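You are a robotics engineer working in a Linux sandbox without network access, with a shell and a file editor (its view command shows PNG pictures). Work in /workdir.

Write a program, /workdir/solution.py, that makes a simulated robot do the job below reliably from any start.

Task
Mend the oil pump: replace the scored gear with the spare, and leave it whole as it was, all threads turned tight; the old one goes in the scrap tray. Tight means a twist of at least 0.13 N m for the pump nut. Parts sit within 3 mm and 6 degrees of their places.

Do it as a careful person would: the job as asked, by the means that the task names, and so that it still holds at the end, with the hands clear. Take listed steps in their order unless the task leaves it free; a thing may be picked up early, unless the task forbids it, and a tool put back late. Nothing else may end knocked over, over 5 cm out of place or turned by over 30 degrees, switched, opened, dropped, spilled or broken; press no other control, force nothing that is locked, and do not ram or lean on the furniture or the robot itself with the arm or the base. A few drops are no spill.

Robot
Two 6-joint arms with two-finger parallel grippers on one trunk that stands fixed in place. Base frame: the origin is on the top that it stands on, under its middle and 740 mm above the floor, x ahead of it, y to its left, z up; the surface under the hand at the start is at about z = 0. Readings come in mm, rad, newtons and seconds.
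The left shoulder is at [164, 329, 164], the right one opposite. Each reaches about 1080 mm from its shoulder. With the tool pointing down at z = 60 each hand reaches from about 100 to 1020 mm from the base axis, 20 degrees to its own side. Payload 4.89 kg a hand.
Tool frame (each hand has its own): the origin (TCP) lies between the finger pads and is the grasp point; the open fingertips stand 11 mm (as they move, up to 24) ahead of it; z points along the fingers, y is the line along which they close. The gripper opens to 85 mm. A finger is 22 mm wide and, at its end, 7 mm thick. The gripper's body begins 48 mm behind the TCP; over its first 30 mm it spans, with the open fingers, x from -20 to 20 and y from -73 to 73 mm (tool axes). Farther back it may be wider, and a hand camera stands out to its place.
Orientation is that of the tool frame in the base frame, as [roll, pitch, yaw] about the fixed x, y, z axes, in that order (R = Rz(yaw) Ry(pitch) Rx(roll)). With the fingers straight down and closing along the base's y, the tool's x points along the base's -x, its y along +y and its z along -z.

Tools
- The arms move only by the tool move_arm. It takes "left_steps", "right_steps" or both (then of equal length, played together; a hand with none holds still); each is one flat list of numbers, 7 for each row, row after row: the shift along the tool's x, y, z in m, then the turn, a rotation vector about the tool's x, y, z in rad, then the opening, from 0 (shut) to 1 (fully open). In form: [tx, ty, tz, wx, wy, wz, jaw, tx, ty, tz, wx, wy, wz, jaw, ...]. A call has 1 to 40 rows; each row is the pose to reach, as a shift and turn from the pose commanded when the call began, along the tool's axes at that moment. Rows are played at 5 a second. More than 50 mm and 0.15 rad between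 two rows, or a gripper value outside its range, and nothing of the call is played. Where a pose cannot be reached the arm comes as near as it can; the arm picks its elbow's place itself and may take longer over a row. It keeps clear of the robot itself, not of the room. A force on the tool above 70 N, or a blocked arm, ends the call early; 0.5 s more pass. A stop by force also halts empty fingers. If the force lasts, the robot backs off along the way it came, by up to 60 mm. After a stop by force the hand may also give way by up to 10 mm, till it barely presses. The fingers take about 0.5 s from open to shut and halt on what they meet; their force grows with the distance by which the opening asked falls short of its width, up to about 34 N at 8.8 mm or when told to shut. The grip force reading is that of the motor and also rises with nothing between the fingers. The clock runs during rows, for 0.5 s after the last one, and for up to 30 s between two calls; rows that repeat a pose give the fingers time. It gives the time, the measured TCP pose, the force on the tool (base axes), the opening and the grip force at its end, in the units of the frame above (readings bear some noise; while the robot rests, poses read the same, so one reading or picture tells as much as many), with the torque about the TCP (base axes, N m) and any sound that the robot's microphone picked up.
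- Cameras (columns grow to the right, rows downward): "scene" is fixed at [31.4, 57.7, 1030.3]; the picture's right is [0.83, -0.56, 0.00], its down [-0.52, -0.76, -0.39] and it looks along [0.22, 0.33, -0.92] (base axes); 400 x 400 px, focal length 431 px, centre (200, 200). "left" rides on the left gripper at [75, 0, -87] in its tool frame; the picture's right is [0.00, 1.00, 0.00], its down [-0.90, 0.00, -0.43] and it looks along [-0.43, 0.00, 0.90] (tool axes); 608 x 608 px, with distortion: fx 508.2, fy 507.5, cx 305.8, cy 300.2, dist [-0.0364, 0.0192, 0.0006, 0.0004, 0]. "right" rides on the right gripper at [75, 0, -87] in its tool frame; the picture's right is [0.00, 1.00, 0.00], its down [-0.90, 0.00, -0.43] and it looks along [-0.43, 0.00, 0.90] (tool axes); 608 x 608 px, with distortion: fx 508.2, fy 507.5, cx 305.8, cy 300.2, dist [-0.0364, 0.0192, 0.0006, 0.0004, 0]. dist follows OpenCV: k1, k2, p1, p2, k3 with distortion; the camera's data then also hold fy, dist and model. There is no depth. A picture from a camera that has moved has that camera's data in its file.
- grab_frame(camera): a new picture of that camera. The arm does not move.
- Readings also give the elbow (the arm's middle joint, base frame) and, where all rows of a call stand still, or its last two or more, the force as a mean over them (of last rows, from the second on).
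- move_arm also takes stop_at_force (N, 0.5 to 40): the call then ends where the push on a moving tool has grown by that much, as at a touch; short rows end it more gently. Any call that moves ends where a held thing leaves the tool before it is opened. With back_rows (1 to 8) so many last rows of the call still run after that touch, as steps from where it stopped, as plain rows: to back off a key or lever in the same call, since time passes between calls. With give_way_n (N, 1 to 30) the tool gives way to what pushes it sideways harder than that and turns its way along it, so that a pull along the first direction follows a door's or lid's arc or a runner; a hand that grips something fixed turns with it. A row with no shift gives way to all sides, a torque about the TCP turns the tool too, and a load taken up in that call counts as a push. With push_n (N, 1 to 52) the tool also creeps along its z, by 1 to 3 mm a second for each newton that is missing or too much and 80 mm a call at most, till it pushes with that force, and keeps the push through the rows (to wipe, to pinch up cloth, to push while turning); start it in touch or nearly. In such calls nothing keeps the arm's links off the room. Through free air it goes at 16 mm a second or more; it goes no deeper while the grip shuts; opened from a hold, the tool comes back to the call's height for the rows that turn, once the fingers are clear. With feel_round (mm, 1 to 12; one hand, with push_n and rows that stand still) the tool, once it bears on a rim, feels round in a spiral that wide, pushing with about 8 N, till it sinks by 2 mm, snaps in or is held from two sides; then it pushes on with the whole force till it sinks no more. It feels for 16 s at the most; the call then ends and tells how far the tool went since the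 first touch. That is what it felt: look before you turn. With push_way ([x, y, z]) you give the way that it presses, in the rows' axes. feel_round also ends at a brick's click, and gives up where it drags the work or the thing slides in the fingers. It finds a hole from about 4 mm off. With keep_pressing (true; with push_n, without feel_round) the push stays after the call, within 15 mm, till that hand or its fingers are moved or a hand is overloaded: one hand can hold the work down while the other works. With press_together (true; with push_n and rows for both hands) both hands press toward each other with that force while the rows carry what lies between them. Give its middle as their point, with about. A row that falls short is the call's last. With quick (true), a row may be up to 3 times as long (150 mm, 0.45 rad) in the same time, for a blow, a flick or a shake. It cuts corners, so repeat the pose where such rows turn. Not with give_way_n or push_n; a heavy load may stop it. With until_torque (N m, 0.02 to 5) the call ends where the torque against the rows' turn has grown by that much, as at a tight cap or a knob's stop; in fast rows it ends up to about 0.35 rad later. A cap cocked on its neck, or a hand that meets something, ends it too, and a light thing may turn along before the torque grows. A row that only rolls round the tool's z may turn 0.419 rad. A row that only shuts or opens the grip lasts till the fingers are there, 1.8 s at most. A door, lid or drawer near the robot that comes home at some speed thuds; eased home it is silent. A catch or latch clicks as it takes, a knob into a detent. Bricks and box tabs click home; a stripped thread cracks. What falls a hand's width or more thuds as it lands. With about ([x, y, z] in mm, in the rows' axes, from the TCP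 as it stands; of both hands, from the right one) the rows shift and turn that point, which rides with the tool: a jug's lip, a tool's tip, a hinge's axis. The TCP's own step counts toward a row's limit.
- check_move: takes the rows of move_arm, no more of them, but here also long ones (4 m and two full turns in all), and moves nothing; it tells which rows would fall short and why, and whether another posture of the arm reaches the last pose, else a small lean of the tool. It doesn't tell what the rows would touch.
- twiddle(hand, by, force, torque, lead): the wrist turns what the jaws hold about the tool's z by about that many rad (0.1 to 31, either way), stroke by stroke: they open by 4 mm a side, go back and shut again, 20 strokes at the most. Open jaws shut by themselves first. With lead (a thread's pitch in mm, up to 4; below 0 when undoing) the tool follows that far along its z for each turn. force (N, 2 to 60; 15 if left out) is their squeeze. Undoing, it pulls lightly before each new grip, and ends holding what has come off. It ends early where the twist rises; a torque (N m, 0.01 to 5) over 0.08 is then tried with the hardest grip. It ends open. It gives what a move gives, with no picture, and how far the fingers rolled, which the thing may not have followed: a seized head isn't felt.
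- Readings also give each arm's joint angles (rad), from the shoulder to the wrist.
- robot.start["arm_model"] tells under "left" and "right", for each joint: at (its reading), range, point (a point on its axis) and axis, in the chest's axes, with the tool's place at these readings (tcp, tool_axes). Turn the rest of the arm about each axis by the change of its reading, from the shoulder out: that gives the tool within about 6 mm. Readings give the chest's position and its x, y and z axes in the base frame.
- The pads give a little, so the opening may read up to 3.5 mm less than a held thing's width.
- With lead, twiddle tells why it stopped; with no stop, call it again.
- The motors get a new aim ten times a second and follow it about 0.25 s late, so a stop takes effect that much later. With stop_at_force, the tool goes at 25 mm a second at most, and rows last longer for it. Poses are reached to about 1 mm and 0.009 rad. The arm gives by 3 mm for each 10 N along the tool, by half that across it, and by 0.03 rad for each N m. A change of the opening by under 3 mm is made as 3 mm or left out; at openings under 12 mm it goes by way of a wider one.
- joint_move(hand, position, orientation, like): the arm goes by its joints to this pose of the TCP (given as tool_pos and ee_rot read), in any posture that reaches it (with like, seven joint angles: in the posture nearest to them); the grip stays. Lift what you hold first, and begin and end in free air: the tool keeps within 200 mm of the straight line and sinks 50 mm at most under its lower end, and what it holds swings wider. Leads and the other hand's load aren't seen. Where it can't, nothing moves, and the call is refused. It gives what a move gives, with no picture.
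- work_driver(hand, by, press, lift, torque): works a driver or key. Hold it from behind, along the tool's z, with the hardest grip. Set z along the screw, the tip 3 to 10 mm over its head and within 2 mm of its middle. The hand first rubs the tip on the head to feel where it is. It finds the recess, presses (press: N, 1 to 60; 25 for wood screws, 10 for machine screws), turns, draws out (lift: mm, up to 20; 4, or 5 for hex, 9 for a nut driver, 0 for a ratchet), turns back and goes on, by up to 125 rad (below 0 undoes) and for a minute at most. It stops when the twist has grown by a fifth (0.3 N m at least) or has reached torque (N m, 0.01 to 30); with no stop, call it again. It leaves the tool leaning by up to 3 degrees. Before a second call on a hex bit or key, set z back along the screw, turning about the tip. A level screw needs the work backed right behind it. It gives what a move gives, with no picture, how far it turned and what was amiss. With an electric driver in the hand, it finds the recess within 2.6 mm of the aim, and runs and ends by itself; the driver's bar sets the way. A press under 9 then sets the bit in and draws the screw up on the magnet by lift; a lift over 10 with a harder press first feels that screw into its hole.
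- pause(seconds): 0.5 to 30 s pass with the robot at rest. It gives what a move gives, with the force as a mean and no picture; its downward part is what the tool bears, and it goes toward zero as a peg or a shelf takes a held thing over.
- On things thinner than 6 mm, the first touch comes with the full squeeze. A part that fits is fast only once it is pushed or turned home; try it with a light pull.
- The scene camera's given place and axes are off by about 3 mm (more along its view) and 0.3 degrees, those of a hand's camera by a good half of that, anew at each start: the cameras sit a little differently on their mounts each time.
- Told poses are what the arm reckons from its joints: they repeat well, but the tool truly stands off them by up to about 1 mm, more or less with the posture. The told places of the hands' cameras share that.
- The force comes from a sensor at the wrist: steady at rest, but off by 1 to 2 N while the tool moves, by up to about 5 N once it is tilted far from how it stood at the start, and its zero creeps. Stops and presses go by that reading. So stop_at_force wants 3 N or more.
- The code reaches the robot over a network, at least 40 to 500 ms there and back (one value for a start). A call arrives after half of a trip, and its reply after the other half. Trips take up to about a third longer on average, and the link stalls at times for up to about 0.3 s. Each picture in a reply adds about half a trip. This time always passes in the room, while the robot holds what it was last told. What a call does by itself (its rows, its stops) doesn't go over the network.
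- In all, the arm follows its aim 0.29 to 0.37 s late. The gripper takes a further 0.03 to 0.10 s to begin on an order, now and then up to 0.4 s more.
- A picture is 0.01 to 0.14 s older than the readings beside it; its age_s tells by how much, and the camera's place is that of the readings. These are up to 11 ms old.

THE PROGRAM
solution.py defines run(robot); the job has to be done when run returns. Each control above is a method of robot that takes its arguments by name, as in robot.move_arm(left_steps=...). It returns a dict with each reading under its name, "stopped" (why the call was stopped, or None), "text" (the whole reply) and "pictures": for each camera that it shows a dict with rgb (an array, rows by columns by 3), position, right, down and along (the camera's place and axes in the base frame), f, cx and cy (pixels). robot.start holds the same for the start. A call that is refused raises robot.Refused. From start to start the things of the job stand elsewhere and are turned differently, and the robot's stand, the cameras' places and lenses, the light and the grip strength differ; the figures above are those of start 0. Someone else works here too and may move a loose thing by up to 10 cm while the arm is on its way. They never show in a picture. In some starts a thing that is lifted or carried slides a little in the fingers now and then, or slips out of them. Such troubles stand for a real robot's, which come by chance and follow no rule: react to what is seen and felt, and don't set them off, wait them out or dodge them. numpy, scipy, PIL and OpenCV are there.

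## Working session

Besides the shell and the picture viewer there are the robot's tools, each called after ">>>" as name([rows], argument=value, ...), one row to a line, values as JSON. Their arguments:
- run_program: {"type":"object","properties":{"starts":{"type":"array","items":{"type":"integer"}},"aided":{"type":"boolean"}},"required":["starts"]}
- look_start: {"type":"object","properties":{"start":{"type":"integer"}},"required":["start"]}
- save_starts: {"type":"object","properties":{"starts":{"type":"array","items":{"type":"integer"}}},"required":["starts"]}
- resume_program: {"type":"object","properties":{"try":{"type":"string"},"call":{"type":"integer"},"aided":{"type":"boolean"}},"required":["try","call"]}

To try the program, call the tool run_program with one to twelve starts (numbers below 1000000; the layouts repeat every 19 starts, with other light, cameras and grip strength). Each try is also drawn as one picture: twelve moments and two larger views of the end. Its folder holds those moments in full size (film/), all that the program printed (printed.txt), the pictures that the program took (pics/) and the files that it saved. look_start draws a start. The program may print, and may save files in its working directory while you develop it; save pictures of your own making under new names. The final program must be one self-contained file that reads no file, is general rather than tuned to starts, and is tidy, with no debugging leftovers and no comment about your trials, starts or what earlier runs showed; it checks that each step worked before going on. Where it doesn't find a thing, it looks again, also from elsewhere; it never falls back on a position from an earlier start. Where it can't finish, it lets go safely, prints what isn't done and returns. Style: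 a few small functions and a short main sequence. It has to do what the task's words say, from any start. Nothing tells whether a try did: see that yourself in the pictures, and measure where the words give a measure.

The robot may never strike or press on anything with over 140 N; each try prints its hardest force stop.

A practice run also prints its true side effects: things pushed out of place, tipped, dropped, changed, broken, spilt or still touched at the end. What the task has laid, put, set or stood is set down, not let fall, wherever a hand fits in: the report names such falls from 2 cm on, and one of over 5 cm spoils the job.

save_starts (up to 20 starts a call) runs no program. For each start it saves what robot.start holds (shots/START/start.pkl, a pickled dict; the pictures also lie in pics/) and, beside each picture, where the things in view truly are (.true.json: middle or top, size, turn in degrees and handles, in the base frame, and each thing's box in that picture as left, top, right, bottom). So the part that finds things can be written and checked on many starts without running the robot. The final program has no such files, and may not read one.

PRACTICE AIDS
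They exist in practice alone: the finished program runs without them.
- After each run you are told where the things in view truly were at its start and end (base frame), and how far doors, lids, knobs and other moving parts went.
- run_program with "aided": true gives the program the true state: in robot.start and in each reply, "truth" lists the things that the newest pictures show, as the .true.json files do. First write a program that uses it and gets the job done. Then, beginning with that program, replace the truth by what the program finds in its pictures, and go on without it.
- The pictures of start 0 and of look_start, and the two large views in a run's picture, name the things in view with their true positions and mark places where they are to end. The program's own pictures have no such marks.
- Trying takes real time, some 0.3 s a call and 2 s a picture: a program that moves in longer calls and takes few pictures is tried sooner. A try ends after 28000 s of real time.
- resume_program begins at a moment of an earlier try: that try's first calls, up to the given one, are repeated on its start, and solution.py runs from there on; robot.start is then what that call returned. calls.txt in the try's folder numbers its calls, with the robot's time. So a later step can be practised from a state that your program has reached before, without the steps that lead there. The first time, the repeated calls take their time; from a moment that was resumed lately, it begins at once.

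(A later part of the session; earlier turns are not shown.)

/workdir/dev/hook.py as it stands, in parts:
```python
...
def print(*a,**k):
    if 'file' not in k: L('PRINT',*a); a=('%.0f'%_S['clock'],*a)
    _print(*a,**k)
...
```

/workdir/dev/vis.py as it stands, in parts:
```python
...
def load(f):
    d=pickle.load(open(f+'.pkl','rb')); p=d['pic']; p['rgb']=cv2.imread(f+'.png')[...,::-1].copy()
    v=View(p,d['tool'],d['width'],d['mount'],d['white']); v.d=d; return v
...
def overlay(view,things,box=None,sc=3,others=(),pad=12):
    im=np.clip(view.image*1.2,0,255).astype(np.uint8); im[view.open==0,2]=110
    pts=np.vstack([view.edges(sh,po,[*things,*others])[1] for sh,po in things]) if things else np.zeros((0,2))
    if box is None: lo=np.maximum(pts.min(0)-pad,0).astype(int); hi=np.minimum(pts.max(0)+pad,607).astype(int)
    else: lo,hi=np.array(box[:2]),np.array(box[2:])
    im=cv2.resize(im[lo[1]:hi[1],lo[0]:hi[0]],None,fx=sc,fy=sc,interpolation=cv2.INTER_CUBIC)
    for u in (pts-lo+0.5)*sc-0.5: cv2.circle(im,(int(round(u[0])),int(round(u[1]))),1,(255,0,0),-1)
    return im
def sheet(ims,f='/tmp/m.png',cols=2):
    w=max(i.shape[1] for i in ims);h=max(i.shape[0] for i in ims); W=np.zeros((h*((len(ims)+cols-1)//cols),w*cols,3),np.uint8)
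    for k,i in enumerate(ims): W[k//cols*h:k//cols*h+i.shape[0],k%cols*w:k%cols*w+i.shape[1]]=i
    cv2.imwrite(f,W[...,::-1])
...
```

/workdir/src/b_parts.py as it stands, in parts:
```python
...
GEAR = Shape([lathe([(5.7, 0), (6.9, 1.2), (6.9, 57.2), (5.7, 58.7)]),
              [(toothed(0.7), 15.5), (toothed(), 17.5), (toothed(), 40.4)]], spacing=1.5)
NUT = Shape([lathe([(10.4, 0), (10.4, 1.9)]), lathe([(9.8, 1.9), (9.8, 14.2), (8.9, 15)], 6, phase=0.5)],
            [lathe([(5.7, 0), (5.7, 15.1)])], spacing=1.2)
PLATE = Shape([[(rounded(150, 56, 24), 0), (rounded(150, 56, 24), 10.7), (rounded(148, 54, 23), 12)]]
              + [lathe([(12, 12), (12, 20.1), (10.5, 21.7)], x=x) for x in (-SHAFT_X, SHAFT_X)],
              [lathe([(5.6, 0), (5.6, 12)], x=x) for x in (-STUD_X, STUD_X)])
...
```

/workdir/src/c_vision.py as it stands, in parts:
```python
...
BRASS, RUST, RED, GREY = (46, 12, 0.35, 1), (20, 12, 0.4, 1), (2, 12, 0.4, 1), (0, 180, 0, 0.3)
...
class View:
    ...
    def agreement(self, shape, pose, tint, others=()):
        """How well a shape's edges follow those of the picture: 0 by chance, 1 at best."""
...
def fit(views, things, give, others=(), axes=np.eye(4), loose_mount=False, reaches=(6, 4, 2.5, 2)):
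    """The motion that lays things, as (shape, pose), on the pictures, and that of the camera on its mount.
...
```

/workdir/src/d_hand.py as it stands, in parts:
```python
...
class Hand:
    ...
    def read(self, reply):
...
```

```bash
cd /workdir; for s in 0 2 3 5; do echo == $s; awk '/STEP fit_spare/{p=1} p' runs/016_start$s/log.txt | grep -v "look v" | cut -c1-190 | awk '/PICK spare/{q=1} q' | head -16; done
```

```text
== 0
 694.0 #408   PICK spare gear (91.2 253.2 0.6|-11.5 0.2) T spare (92 253 29) yaw 96.0 tilt 0 d=(-0.7 0.2 1.0) w 14.0
 697.3 #410        move 11  (299.6 88.3 164.9) y1.41 w 14.0 F (0.8 -0.8 -1.7) Tz -0.01 
 697.3 #411   GRIP spare gear moved (1.1 -0.3 -2.5) (0.2 -1.1 0.2) T spare (300 89 125) yaw 143.0 tilt 1 d=(0.4 -1.2 3.2)
 698.7 #412        move 1  (299.9 90.8 165.4) y1.41 w 14.0 F (-0.3 -1.3 -1.1) Tz -0.01 
 704.4 #413        move 33 {'stop_at_force': 7} (299.8 90.1 122.9) y1.41 w 14.0 F (1.0 -0.3 -1.2) Tz 0.0 stopped in row 25 (right hand): the force on the tool changed by as much as was asked
 704.4 #413   PUT (300.4 89.6 29.8|35.8 0.0) short 27.0
 706.1 #415        move 3  (299.6 91.7 149.6) y1.42 w 14.0 F (0.7 -0.6 -0.9) Tz -0.01 
 706.1 #416   GRIP spare gear moved (0.2 -0.0 -0.3) (0.1 -0.3 -0.1) T spare (300 92 109) yaw 144.0 tilt 1 d=(-0.2 -1.8 4.2)
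 707.7 #417        move 1  (300.3 91.3 149.0) y1.42 w 14.0 F (1.1 -0.2 -1.0) Tz 0.01 
 711.7 #418        move 25 {'stop_at_force': 7} (300.5 90.9 123.2) y1.42 w 14.0 F (0.9 -0.7 -0.9) Tz -0.02 stopped in row 17 (right hand): the force on the tool changed by as much as was ask
 711.7 #418   PUT (300.4 89.6 29.8|35.8 0.0) short 27.7
 713.4 #420        move 3  (300.5 92.6 149.2) y1.49 w 14.0 F (1.0 -0.6 -1.8) Tz -0.02 
 713.4 #421   GRIP spare gear moved (0.4 0.2 0.2) (-0.0 -0.0 0.1) T spare (300 92 109) yaw 148.0 tilt 1 d=(0.7 -1.2 3.6)
 715.0 #422        move 1  (299.5 92.0 149.0) y1.50 w 14.0 F (1.1 -0.2 -1.6) Tz -0.03 
 719.0 #423        move 25 {'stop_at_force': 7} (299.5 92.0 123.5) y1.50 w 14.0 F (0.4 -0.2 -1.7) Tz 0.01 stopped in row 16 (right hand): the force on the tool changed by as much as was aske
 719.0 #423   PUT (300.1 90.4 29.8|40.4 0.0) short 27.8
== 2
 463.4 #269   PICK spare gear (119.6 152.7 0.3|2.6 0.2) T spare (120 152 29) yaw 74.0 tilt 0 d=(-0.3 0.6 0.6) w 13.9
 466.6 #271        move 10  (351.0 39.5 150.7) y1.16 w 13.9 F (-0.1 0.3 -1.7) Tz 0.04 
 466.6 #272   GRIP spare gear moved (1.6 -0.3 -2.8) (0.3 -1.1 0.1) T spare (351 39 111) yaw 108.0 tilt 0 d=(-0.4 -1.2 3.4)
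 468.1 #273        move 1  (351.1 42.0 150.2) y1.16 w 13.9 F (-0.6 0.2 -1.9) Tz 0.04 
 472.4 #274        move 26 {'stop_at_force': 7} (351.1 42.1 122.8) y1.16 w 13.9 F (0.2 0.1 -1.6) Tz 0.08 stopped in row 18 (right hand): the force on the tool changed by as much as was asked
 472.4 #274   PUT (350.4 39.6 29.8|36.1 0.0) short 27.4
 474.2 #276        move 3  (350.9 41.9 145.5) y1.16 w 13.9 F (0.0 0.1 -2.3) Tz 0.05 
 474.2 #277   GRIP spare gear moved (0.3 -0.2 0.0) (-0.1 -0.0 0.3) T spare (350 41 106) yaw 108.0 tilt 1 d=(0.1 -1.6 3.3)
 475.8 #278        move 1  (350.9 41.9 145.4) y1.16 w 13.9 F (0.2 0.7 -2.3) Tz 0.05 
 479.5 #279        move 23 {'stop_at_force': 7} (351.2 42.3 122.9) y1.16 w 13.9 F (0.1 0.8 -2.0) Tz 0.01 stopped in row 14 (right hand): the force on the tool changed by as much as was asked
 479.5 #279   PUT (350.4 39.6 29.8|36.1 0.0) short 27.5
 481.1 #281        move 3  (351.2 42.0 145.0) y1.25 w 13.9 F (-0.7 0.0 -2.5) Tz 0.05 
 481.1 #282   GRIP spare gear moved (-0.4 0.1 0.3) (-0.1 0.0 0.1) T spare (351 41 106) yaw 113.0 tilt 1 d=(-0.1 -1.4 2.5)
 482.7 #283        move 1  (350.6 40.8 145.4) y1.25 w 13.9 F (-0.5 0.6 -2.2) Tz 0.03 
 486.5 #284        move 23 {'stop_at_force': 7} (351.0 40.7 121.3) y1.25 w 13.9 F (-0.4 0.6 -2.2) Tz 0.04 stopped in row 16 (right hand): the force on the tool changed by as much as was aske
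 486.5 #284   PUT (350.7 38.9 29.8|40.7 0.0) short 25.6
== 3
 431.0 #267   PICK spare gear (365.8 205.8 -0.0|-0.4 0.3) T spare (365 206 29) yaw 144.0 tilt 0 d=(0.9 -0.1 0.3) w 13.7
 433.7 #269        move 9  (350.4 38.7 177.3) y1.42 w 13.7 F (0.1 0.3 -2.6) Tz -0.01 
 433.7 #270   GRIP spare gear moved (2.1 -0.8 -2.9) (0.1 -1.3 -0.3) T spare (350 38 138) yaw -180.0 tilt 0 d=(0.9 -1.5 3.5)
 434.9 #271        move 1  (350.7 42.5 177.5) y1.42 w 13.7 F (0.4 -0.1 -2.0) Tz -0.03 
 441.7 #272        move 39 {'stop_at_force': 7} (351.1 42.6 122.8) y1.42 w 13.7 F (0.0 -0.1 -1.4) Tz 0.0 stopped in row 31 (right hand): the force on the tool changed by as much as was asked
 441.7 #272   PUT (351.0 39.3 29.8|36.3 0.0) short 27.9
 443.2 #274        move 3  (350.4 42.6 145.9) y1.42 w 13.7 F (0.3 0.7 -2.9) Tz -0.02 
 443.2 #275   GRIP spare gear moved (-0.1 -0.2 -0.3) (0.1 -0.4 0.0) T spare (350 42 107) yaw -180.0 tilt 1 d=(0.8 -2.2 3.5)
 444.7 #276        move 1  (350.4 42.6 146.2) y1.42 w 13.7 F (0.1 0.4 -1.8) Tz -0.01 
 448.4 #277        move 24 {'stop_at_force': 7} (350.1 42.5 122.4) y1.42 w 13.7 F (0.0 -0.9 -1.8) Tz 0.0 stopped in row 16 (right hand): the force on the tool changed by as much as was asked
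 448.4 #277   PUT (351.0 39.3 29.8|36.3 0.0) short 27.8
 449.9 #279        move 3  (351.1 41.7 145.6) y1.50 w 13.7 F (-0.2 0.0 -2.5) Tz -0.01 
 449.9 #280   GRIP spare gear moved (0.1 0.2 -0.3) (0.0 -0.4 0.1) T spare (351 40 107) yaw -175.0 tilt 1 d=(0.7 -1.5 3.4)
 451.2 #281        move 1  (351.1 41.7 145.5) y1.50 w 13.7 F (-0.4 -0.3 -2.6) Tz 0.0 
 454.9 #282        move 24 {'stop_at_force': 7} (350.1 41.9 121.9) y1.50 w 13.7 F (-0.8 0.3 -2.2) Tz -0.01 stopped in row 16 (right hand): the force on the tool changed by as much as was ask
 454.9 #282   PUT (351.2 38.5 29.8|40.9 0.0) short 27.6
== 5
 427.6 #266   PICK spare gear (350.4 225.6 0.4|-21.0 0.4) T spare (353 226 29) yaw 123.0 tilt 0 d=(-2.4 -0.5 0.7) w 13.9
 430.4 #268        move 9  (248.4 88.9 164.0) y1.05 w 13.9 F (-0.3 0.4 -0.5) Tz -0.02 
 430.4 #269   GRIP spare gear moved (1.3 0.8 -2.8) (0.3 -1.3 0.3) T spare (250 90 125) yaw 144.0 tilt 1 d=(-2.5 -2.0 4.0)
 431.7 #270        move 1  (250.1 90.7 164.4) y1.06 w 13.9 F (-0.6 -0.7 -1.3) Tz -0.01 
 437.3 #271        move 33 {'stop_at_force': 7} (249.7 90.8 121.4) y1.06 w 13.9 F (-0.4 -0.6 -0.9) Tz 0.01 stopped in row 25 (right hand): the force on the tool changed by as much as was ask
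 437.3 #271   PUT (248.5 88.9 29.8|0.3 0.0) short 27.3
 437.3 #271 PRINT Trouble: the hand has no room there
 438.5 #272        move 34 {'stop_at_force': 5} (249.7 90.8 121.3) y1.06 w 13.9 F (-0.4 -0.7 -0.5) Tz 0.0 stopped in row 3 (right hand): the force on the tool changed by as much as was asked
 439.9 #273        move 2  (249.7 90.9 121.5) y1.06 w 28.4 F (-0.4 -0.7 1.2) Tz 0.01 
 441.1 #274        move 2  (249.7 91.0 170.5) y1.06 w 28.4 F (-0.3 -0.3 0.5) Tz -0.02 
 443.5 #275        move 6  (248.6 120.9 150.0) y1.57 w 85.3 F (0.0 0.3 1.3) Tz 0.0 
 443.5 #276     settle drive gear 1 0.54 (248.5 121.3 30.4|90.5 0.0)
 443.5 #276     settle drive gear 1 0.42 (248.3 121.0 30.2|93.7 0.0)
 443.5 #276     settle drive gear 1 0.20 (248.3 121.1 30.2|102.9 0.0)
 443.5 #276     settle drive gear 1 0.22 (248.4 121.4 30.3|73.4 0.0)
 443.5 #276     settle drive gear 1 0.19 (248.2 120.9 30.2|76.1 0.0)
```

```bash
cd /workdir && awk '/STEP fit_spare/{p=1} p' runs/016_start3/log.txt | cut -c1-170 | head -24; grep -n "GRIP" -B3 runs/016_start[0235]/log.txt | grep look | head -12
```

```text
 400.5 #244 STEP fit_spare
 403.7 #245        move 9  (350.4 70.9 148.9) y1.57 w 85.3 F (0.4 0.1 -0.1) Tz -0.01 
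 403.7 #246     look v032
 403.7 #246     settle drive gear 1 0.50 (351.2 71.1 30.2|-90.3 0.0)
 403.7 #246     settle drive gear 1 0.47 (351.0 71.2 30.0|-89.2 0.0)
 403.7 #246     settle drive gear 1 0.15 (351.2 71.5 29.9|-78.5 0.0)
 403.7 #246     settle drive gear 1 0.19 (351.1 71.3 29.9|-107.7 0.0)
 403.7 #246     settle drive gear 1 0.20 (351.0 71.4 29.9|-99.4 0.0)
 403.7 #246     settle drive gear 1 0.48 (351.2 71.2 30.1|-90.9 0.0)
 405.4 #247        move 2  (350.4 71.1 148.7) y1.57 w 85.3 F (0.3 0.1 -0.1) Tz -0.01 
 409.1 #249        move 14  (291.0 159.7 420.6) y0.05 w 85.3 F (-0.8 -1.2 -0.5) Tz -0.11 
 409.1 #250     look v033
 411.6 #252        move 6  (369.8 258.1 359.3) y0.05 w 85.3 F (-0.2 -0.3 -1.1) Tz -0.05 
 411.6 #253     look v034
 414.4 #255        move 8  (299.9 21.6 362.0) y0.05 w 85.3 F (-0.4 -1.1 -0.7) Tz -0.09 
 414.4 #256     look v035
 414.4 #256   CAND spare gear (367.3 205.8 -0.0|0.0 0.0) (314.1 25.1 0.0|-6.0 0.0) (315.9 82.8 0.0|6.0 0.0) cpu 2.9
 420.5 #258        move 10  (379.6 183.5 120.1) y0.51 w 85.3 F (-0.3 -0.8 -0.3) Tz 0.0 
 420.5 #259     look v036
 422.3 #260        move 4  (355.2 227.9 119.6) y0.51 w 85.3 F (0.3 0.2 -0.4) Tz -0.01 
 422.3 #261     look v037
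 422.3 #261     settle spare gear 1 0.51 (365.9 205.9 -0.0|-0.3 0.0)
 422.3 #261     settle spare gear 2 0.48 (365.6 206.2 -0.2|-0.3 0.3)
 422.3 #261     settle spare gear 1 0.10 (361.6 218.3 -0.0|1.7 0.0)
runs/016_start0/log.txt-597- 697.3 #411     look v085
runs/016_start0/log.txt-603- 706.1 #416     look v086
runs/016_start0/log.txt-609- 713.4 #421     look v087
runs/016_start0/log.txt-615- 720.6 #426     look v088
runs/016_start0/log.txt-621- 727.8 #431     look v089
runs/016_start2/log.txt-306- 466.6 #272     look v040
runs/016_start2/log.txt-312- 474.2 #277     look v041
runs/016_start2/log.txt-318- 481.1 #282     look v042
runs/016_start2/log.txt-324- 488.2 #287     look v043
runs/016_start2/log.txt-330- 495.4 #292     look v044
runs/016_start2/log.txt-336- 502.5 #297     look v045
runs/016_start3/log.txt-305- 433.7 #270     look v039
```

```bash
cd /workdir && cat > dev/t6.py <<'E'
exec(open('/workdir/dev/vis.py').read())
ims=[]
for f in sys.argv[1:]:
    v=load(f); sh={'spare gear':GEAR,'end plate':PLATE}.get(v.d['held'],NUT); p0=v.tool@v.d['grip']
    p=fit([v],[(sh,p0)],(1.5,.4,2,.005,.03,.03),axes=v.tool,reaches=(7,5,3,2))[0]@p0
    print(f,v.agreement(sh,p0,GREY),v.agreement(sh,p,GREY))
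    ims+= [overlay(v,[(sh,p0)],(215,255,395,455),3),overlay(v,[(sh,p)],(215,255,395,455),3)]
sheet(ims[::2]+ims[1::2],cols=len(ims)//2)
E
python3 dev/t6.py runs/016_start0/v085 runs/016_start2/v040 runs/016_start3/v039
```

```text
runs/016_start0/v085 0.5829198814285219 0.6580301013477639
runs/016_start2/v040 0.5073605643165084 0.6029083099852334
runs/016_start3/v039 0.3385873844337147 0.6369439528858905
```

View /tmp/m.png

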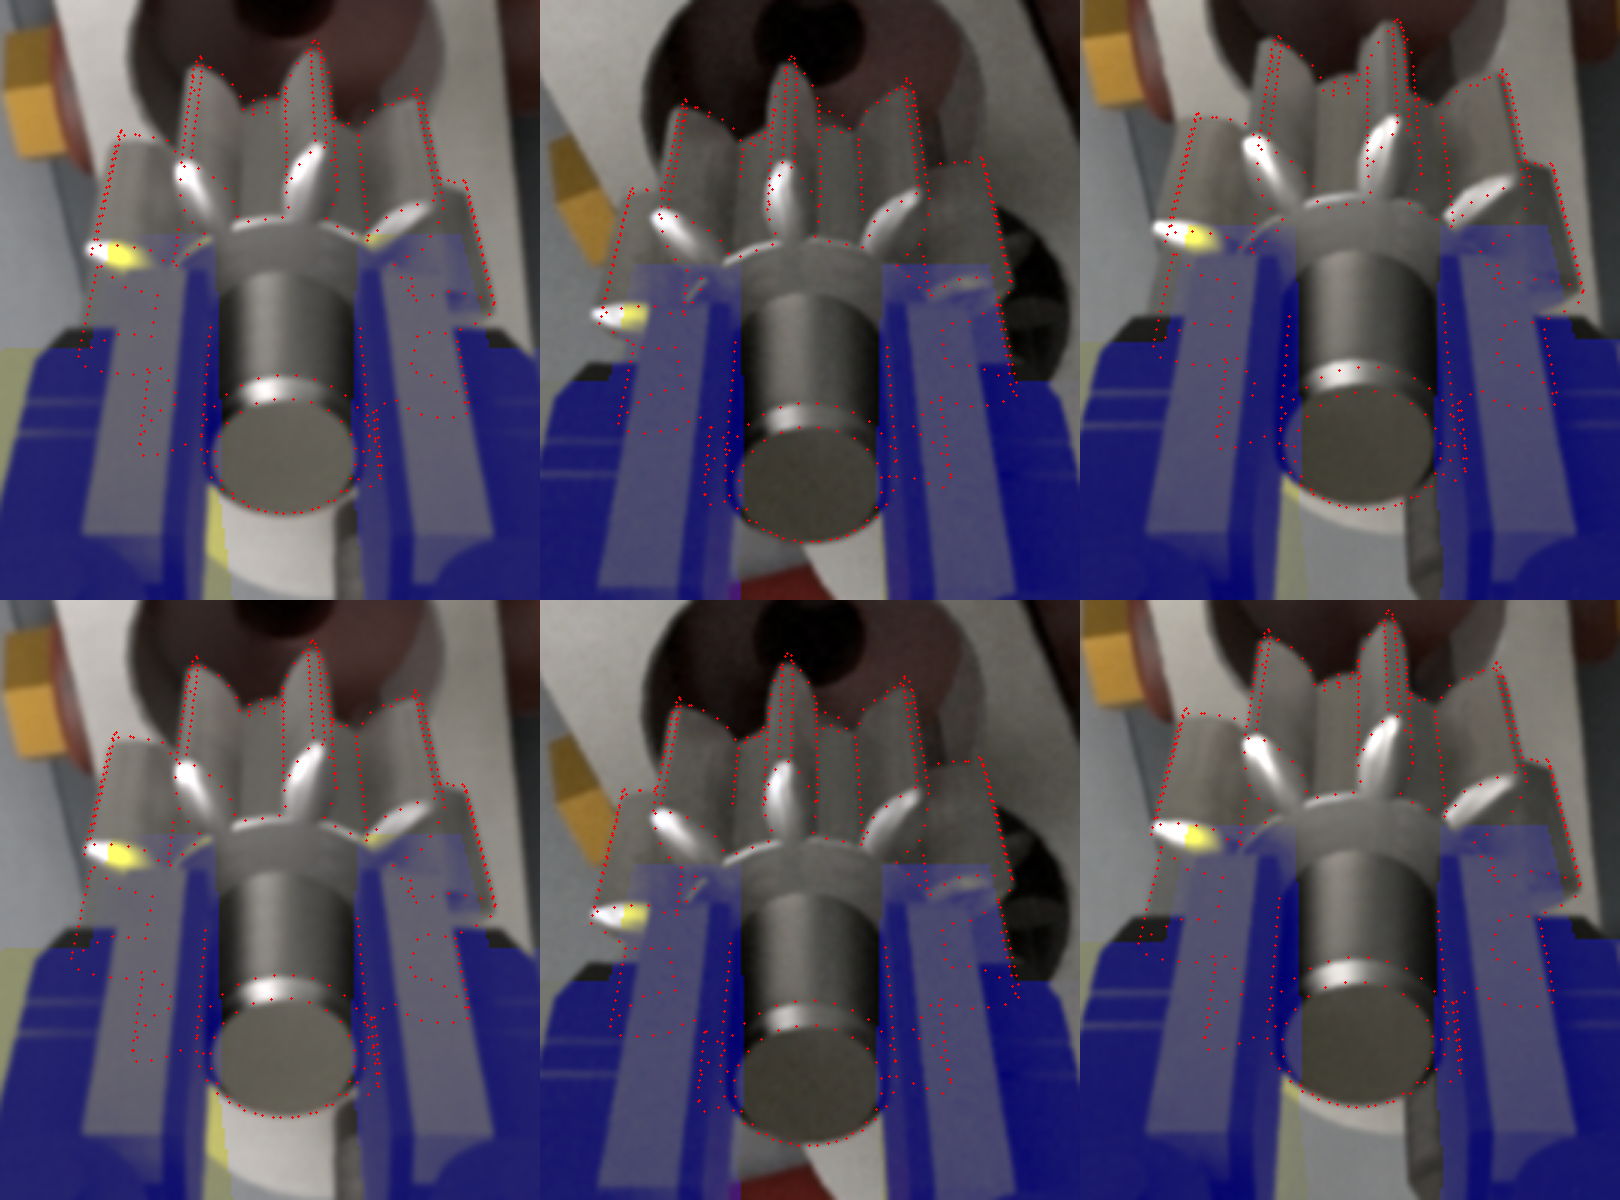

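```bash
cd /workdir && awk '$1>295 && $1<392' runs/016_start4/log.txt | grep -v "settle" | cut -c1-200; echo; awk '$1>316 && $1<352 || $1>432 && $1<485' runs/016_start1/log.txt | grep -v "settle\|look v" | cut -c1-200
```

```text
 296.5 #172        move 14  (298.9 164.3 120.0) y3.72 w 16.7 F (-3.7 -0.3 -0.1) Tz 0.01 
 297.7 #173        move 2  (299.0 164.2 122.6) y3.72 w 16.7 F (-1.5 0.2 -1.7) Tz 0.0 
 297.7 #174       check right hand would fall short: row 7, 8, 9 (row 7: joint 6 at its end (1 is at the shoulder); short by 6.0 mm and 2.583 rad; another posture of the arm reaches the last pos
 300.9 #176        move 14  (208.7 163.5 137.1) y2.24 w 0.0 F (0.3 -1.0 -1.4) Tz 0.01 stopped in row 12 (right hand): the held thing left the tool; the commanded pose is now the measured one heard: th
 300.9 #176 PRINT Trouble: the second nut slipped out of the fingers
 302.3 #177        move 2  (208.6 163.5 137.1) y2.24 w 13.9 F (0.1 -0.8 -1.1) Tz 0.0 
 303.2 #178        move 1  (208.4 163.2 170.2) y2.24 w 13.9 F (-0.3 -0.4 -0.6) Tz 0.0 
 304.8 #179        move 2  (208.5 163.2 170.2) y2.24 w 85.3 F (-0.2 -0.3 -0.7) Tz 0.0 
 309.4 #181        move 19  (290.2 159.8 420.0) y0.05 w 85.3 F (0.3 1.4 -2.0) Tz 0.1 
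 309.4 #182     look v015
 312.1 #184        move 8  (311.2 143.8 171.2) y0.52 w 85.3 F (0.4 -1.1 0.4) Tz 0.01 
 312.1 #185     look v016
 313.8 #186        move 4  (286.7 187.6 170.9) y0.51 w 85.3 F (0.5 -0.8 -0.8) Tz 0.0 
 313.8 #187     look v017
 313.8 #187   INSPECT second nut False (299.4 165.2 91.1|-114.0 0.7) T pump end plate (300 105 81) yaw -90.0 tilt 0 d=(-0.6 60.2 17.6) cpu 0.2
 315.2 #188        move 2  (286.9 187.4 171.1) y0.51 w 85.3 F (0.5 -0.8 -0.9) Tz 0.0 
 317.6 #190        move 8  (291.3 158.2 420.3) y0.05 w 85.3 F (0.7 1.4 -1.4) Tz 0.09 
 317.6 #191     look v018
 320.0 #193        move 6  (369.0 259.5 358.5) y0.05 w 85.3 F (-0.4 1.5 -0.8) Tz 0.11 
 320.0 #194     look v019
 322.7 #196        move 8  (300.1 20.9 361.6) y0.05 w 85.3 F (0.0 1.8 -1.4) Tz 0.11 
 322.7 #197     look v020
 322.7 #197   CAND second nut (194.2 -168.8 0.0|12.0 0.0) (225.7 201.1 -0.0|-12.0 0.0) (354.8 99.4 10.6|-0.0 98.6) cpu 4.0
 329.8 #199        move 10  (205.6 -190.9 124.5) y0.51 w 85.3 F (0.2 0.0 -0.9) Tz -0.01 
 331.0 #200        move 2  (205.6 -190.9 121.4) y0.51 w 85.3 F (-0.2 -0.5 -1.0) Tz 0.0 
 331.0 #201     look v021
 332.7 #202        move 4  (182.0 -146.9 119.5) y0.51 w 85.3 F (0.6 -0.9 -1.2) Tz 0.0 
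 332.7 #203     look v022
 332.7 #203   INSPECT second nut False None  cpu 1.8
 337.4 #205        move 10  (238.7 178.9 119.2) y0.51 w 85.3 F (-0.1 -0.5 -0.5) Tz 0.0 
 337.4 #206     look v023
 339.1 #207        move 4  (213.8 223.3 120.6) y0.50 w 85.3 F (0.4 -0.6 -1.3) Tz 0.0 
 339.1 #208     look v024
 339.1 #208   INSPECT second nut True (226.8 202.7 -1.8|-127.6 1.3) T pump nut (227 203 8) yaw -69.0 tilt 0 d=(-0.1 -0.5 -2.3) cpu 0.5
 339.1 #208 STEP set_aside end plate
 340.8 #209        move 2  (214.0 223.2 120.7) y0.50 w 85.3 F (0.3 -0.7 -1.4) Tz 0.0 
 343.6 #211        move 10  (291.0 160.7 419.8) y0.05 w 85.3 F (0.6 1.1 -1.9) Tz 0.06 
 343.6 #212     look v025
 346.1 #214        move 7  (311.3 82.7 231.9) y0.51 w 85.3 F (0.3 -0.4 -0.3) Tz 0.0 
 346.1 #215     look v026
 347.8 #216        move 4  (287.0 126.2 232.3) y0.51 w 85.3 F (-0.2 -0.5 -1.8) Tz 0.01 
 347.8 #217     look v027
 347.8 #217   INSPECT end plate True (299.5 104.1 70.6|90.2 0.2) T pump end plate (300 105 81) yaw -90.0 tilt 0 d=(-0.5 -0.9 0.5) cpu 0.6
 351.5 #219        move 10  (299.9 104.2 146.7) y1.58 w 73.1 F (-0.1 0.3 -0.2) Tz 0.0 
 351.5 #220     look v028
 352.8 #221        move 1  (299.2 104.1 137.3) y1.57 w 73.1 F (-0.5 -1.0 -0.7) Tz 0.01 
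 356.0 #222        move 12 {'stop_at_force': 7} (299.4 104.1 92.7) y1.57 w 72.8 F (-0.2 0.2 0.0) Tz 0.0 
 358.0 #223        move 2  (299.3 104.0 92.7) y1.57 w 56.1 F (0.0 -0.5 -0.4) Tz 0.0 
 358.0 #223   PICK end plate (299.4 104.3 70.8|90.1 0.1) T pump end plate (300 105 81) yaw -90.0 tilt 0 d=(-0.6 -0.7 0.6) w 56.1
 359.7 #225        move 7  (194.3 146.3 131.7) y1.57 w 0.0 F (0.2 -0.4 -0.6) Tz 0.01 stopped in row 5 (right hand): the held thing left the tool; the commanded pose is now the measured one
 359.7 #225 PRINT Trouble: the end plate slipped out of the fingers
 361.0 #226        move 2  (194.3 146.3 131.6) y1.57 w 13.9 F (0.4 -0.3 -0.8) Tz 0.01 
 362.0 #227        move 1  (194.3 146.0 169.2) y1.56 w 13.9 F (0.1 -1.0 -1.0) Tz 0.0 
 363.5 #228        move 2  (194.3 146.1 169.4) y1.57 w 84.7 F (0.4 -1.1 -1.2) Tz -0.01 
 367.1 #230        move 14  (290.3 160.1 419.9) y0.05 w 84.7 F (-0.2 2.2 -1.8) Tz 0.13 
 367.1 #231     look v029
 369.6 #233        move 7  (311.2 81.6 231.9) y0.51 w 84.7 F (0.2 -0.7 -0.6) Tz 0.01 
 369.6 #234     look v030
 371.3 #235        move 4  (286.9 127.1 231.5) y0.50 w 84.7 F (-0.4 -1.1 -1.2) Tz -0.01 
 371.3 #236     look v031
 371.3 #236   INSPECT end plate True (297.4 104.9 65.1|90.2 3.6) T scored gear (300 88 59) yaw -72.0 tilt 0 d=(-1.9 16.9 16.9) cpu 1.0
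 375.4 #238        move 10  (298.1 104.6 141.6) y1.58 w 72.8 F (-0.2 -0.6 -0.1) Tz 0.02 
 375.4 #239     look v032
 376.7 #240        move 1  (298.1 104.8 131.4) y1.58 w 72.8 F (-0.7 -0.5 -0.6) Tz -0.01 
 379.8 #241        move 12 {'stop_at_force': 7} (298.9 105.3 86.4) y1.58 w 72.8 F (-0.3 -0.3 -1.2) Tz 0.01 
 381.2 #242        move 2  (299.7 105.2 86.5) y1.57 w 56.1 F (2.8 1.9 -0.4) Tz -0.27 
 381.2 #242   PICK end plate (298.8 104.6 64.6|90.4 3.6) T scored gear (300 88 59) yaw -72.0 tilt 0 d=(-0.5 16.7 16.4) w 56.1
 382.4 #244        move 8  (299.6 104.9 87.4) y1.57 w 56.1 F (3.1 0.0 -0.6) Tz 0.24 stopped in row 3 (right hand): the force on the tool passed its limit at 84 N (the readings are from after the stops
 382.4 #244 PRINT Trouble: the arm did not get there: stopped in row 3 (right hand): the force on the tool passed its limit at 84 N (the readings are from after the stop); the commanded pose is now th
 383.5 #245        move 23 {'stop_at_force': 5} (299.6 104.9 87.3) y1.57 w 56.1 F (-0.9 0.0 -2.3) Tz -0.36 stopped in row 2 (right hand): the force on the tool changed by as much as was asked; the com
 384.8 #246        move 2  (299.6 104.9 87.2) y1.57 w 70.0 F (0.2 -0.6 -0.7) Tz 0.0  stops so far: 1, the hardest at 84 N
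 385.9 #247        move 2  (299.3 104.8 169.7) y1.57 w 70.0 F (-0.1 -0.9 -1.7) Tz -0.01  stops so far: 1, the hardest at 84 N
 387.3 #248        move 2  (299.4 104.9 169.9) y1.57 w 84.7 F (-0.2 -0.7 -1.6) Tz -0.01  stops so far: 1, the hardest at 84 N
 390.9 #250        move 14  (289.9 160.1 420.1) y0.05 w 84.7 F (0.1 1.1 -1.8) Tz 0.06  stops so far: 1, the hardest at 84 N
 390.9 #251     look v033

 317.3 #189        move 10  (349.5 53.9 147.3) y1.58 w 73.2 F (-0.3 0.4 -0.2) Tz -0.01 
 318.5 #191        move 1  (349.3 54.1 137.3) y1.57 w 73.2 F (-0.7 -0.6 0.2) Tz 0.0 
 321.6 #192        move 12 {'stop_at_force': 7} (349.4 54.2 92.6) y1.57 w 73.2 F (-0.2 0.1 0.0) Tz 0.01 
 323.0 #193        move 2  (349.4 54.1 92.2) y1.57 w 55.9 F (-0.3 -0.3 1.3) Tz 0.05 
 323.0 #193   PICK end plate (349.5 54.0 70.8|-90.0 0.4) T pump end plate (350 55 81) yaw -90.0 tilt 0 d=(-0.6 -1.1 0.6) w 55.9
 324.5 #195        move 7  (254.6 48.0 131.3) y1.57 w 0.0 F (0.2 -0.3 -0.3) Tz -0.01 stopped in row 4 (right hand): the held thing left the tool; the commanded pose is now the measured one
 324.5 #195 PRINT Trouble: the end plate slipped out of the fingers
 325.8 #196        move 2  (254.5 48.0 131.2) y1.57 w 13.9 F (0.0 -0.6 0.1) Tz -0.01 
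 326.8 #197        move 1  (254.5 48.2 169.9) y1.57 w 13.9 F (-0.2 -0.6 -0.5) Tz -0.03 
 328.5 #198        move 2  (254.5 48.3 170.3) y1.57 w 85.2 F (0.1 -0.2 -0.9) Tz -0.02 
 332.1 #200        move 14  (290.2 159.8 419.7) y0.05 w 85.2 F (-0.7 -0.2 -0.9) Tz -0.02 
 334.7 #203        move 8  (361.9 32.3 232.8) y0.51 w 85.2 F (-0.3 -0.1 -0.4) Tz 0.0 
 336.4 #205        move 4  (337.6 76.2 230.8) y0.51 w 85.2 F (0.0 -0.4 -0.3) Tz -0.02 
 336.4 #206   INSPECT end plate True (315.8 64.8 84.6|-125.5 4.3) T pump end plate (315 66 95) yaw -125.0 tilt 8 d=(0.0 -0.9 0.4) cpu 1.7
 340.4 #208        move 6  (315.2 64.9 161.3) y0.94 w 73.2 F (0.2 0.6 -0.6) Tz -0.01 
 341.6 #210        move 1  (316.6 64.3 151.3) y0.95 w 73.2 F (0.6 0.6 -0.2) Tz -0.01 
 344.7 #211        move 12 {'stop_at_force': 7} (316.8 64.7 106.6) y0.95 w 73.2 F (-0.6 0.0 0.3) Tz -0.02 
 346.1 #212        move 2  (316.4 64.9 106.6) y0.96 w 57.1 F (-0.7 0.1 -0.2) Tz 0.0 
 346.1 #212   PICK end plate (315.9 64.7 84.8|-125.7 4.4) T pump end plate (315 66 95) yaw -125.0 tilt 8 d=(0.1 -1.1 0.6) w 57.1
 348.3 #214        move 7  (163.0 42.6 130.7) y1.58 w 56.9 F (-0.3 0.1 -2.7) Tz -0.01 
 433.8 #281        move 3  (243.9 122.6 123.5) y0.61 w 30.7 F (0.0 0.0 -0.8) Tz -0.02 
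 434.9 #283        move 1  (243.7 122.6 113.7) y0.61 w 30.7 F (-0.3 0.0 -0.6) Tz -0.01 
 438.1 #284        move 12 {'stop_at_force': 7} (243.9 123.0 68.9) y0.61 w 30.7 F (0.5 -0.3 0.0) Tz 0.0 
 439.4 #285        move 2  (243.9 123.0 69.0) y0.61 w 13.7 F (0.3 -0.3 0.2) Tz -0.01 
 439.4 #285   PICK spare gear (243.8 122.6 0.8|4.5 0.3) T spare (245 124 29) yaw 112.0 tilt 0 d=(-1.1 -1.5 1.2) w 13.7
 441.6 #287        move 8  (328.2 55.5 163.4) y1.04 w 0.0 F (-0.4 -0.3 0.2) Tz -0.02 stopped in row 7 (right hand): the held thing left the tool; the commanded pose is now the measured one heard: thud
 441.6 #287 PRINT Trouble: the spare gear slipped out of the fingers
 442.9 #288        move 2  (328.0 55.6 163.4) y1.04 w 13.9 F (-0.5 -0.6 0.1) Tz -0.03 
 443.9 #289        move 1  (327.9 55.5 170.4) y1.04 w 13.9 F (0.4 -0.3 -1.0) Tz -0.03 
 446.4 #290        move 6  (349.0 70.1 150.1) y1.57 w 85.2 F (-0.7 0.3 -0.1) Tz 0.0 
 448.9 #293        move 6  (265.3 109.6 120.1) y1.03 w 85.2 F (0.7 0.1 -0.6) Tz -0.01 
 450.6 #295        move 4  (222.8 135.5 119.9) y1.03 w 85.2 F (0.0 -0.1 -0.3) Tz -0.01 
 450.6 #296   INSPECT spare gear False (243.8 122.6 0.8|4.5 0.3) T spare (210 58 19) yaw 1.0 tilt 90 d=(33.9 64.5 11.2) cpu 2.7
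 454.4 #297        move 2  (222.9 135.4 120.0) y1.03 w 85.2 F (0.2 -0.1 -0.2) Tz -0.01 
 457.4 #299        move 11  (289.5 159.2 420.1) y0.05 w 85.2 F (0.6 -0.2 -0.8) Tz -0.03 
 459.6 #302        move 6  (369.8 259.3 358.6) y0.05 w 85.2 F (0.2 0.2 -1.1) Tz 0.01 
 462.3 #305        move 8  (300.7 20.6 362.4) y0.05 w 85.2 F (0.7 0.7 -0.7) Tz 0.03 
 462.3 #306   CAND spare gear (209.7 86.7 18.4|-0.0 90.0) (304.2 122.1 18.4|105.0 90.0) (341.9 78.1 69.0|-18.0 0.0) cpu 17.2
 482.4 #308        move 9  (222.5 34.0 120.5) y0.52 w 85.2 F (-0.3 0.4 0.4) Tz -0.01 
 484.1 #310        move 4  (197.4 80.0 119.8) y0.51 w 85.2 F (-0.1 -0.2 -0.5) Tz -0.03 
 484.1 #311   INSPECT spare gear True (207.2 86.6 17.0|-1.8 89.6) T spare (210 58 19) yaw 1.0 tilt 90 d=(-2.2 -0.7 -1.8) cpu 0.8
 484.1 #311 PRINT Trouble: the spare gear has fallen over
```

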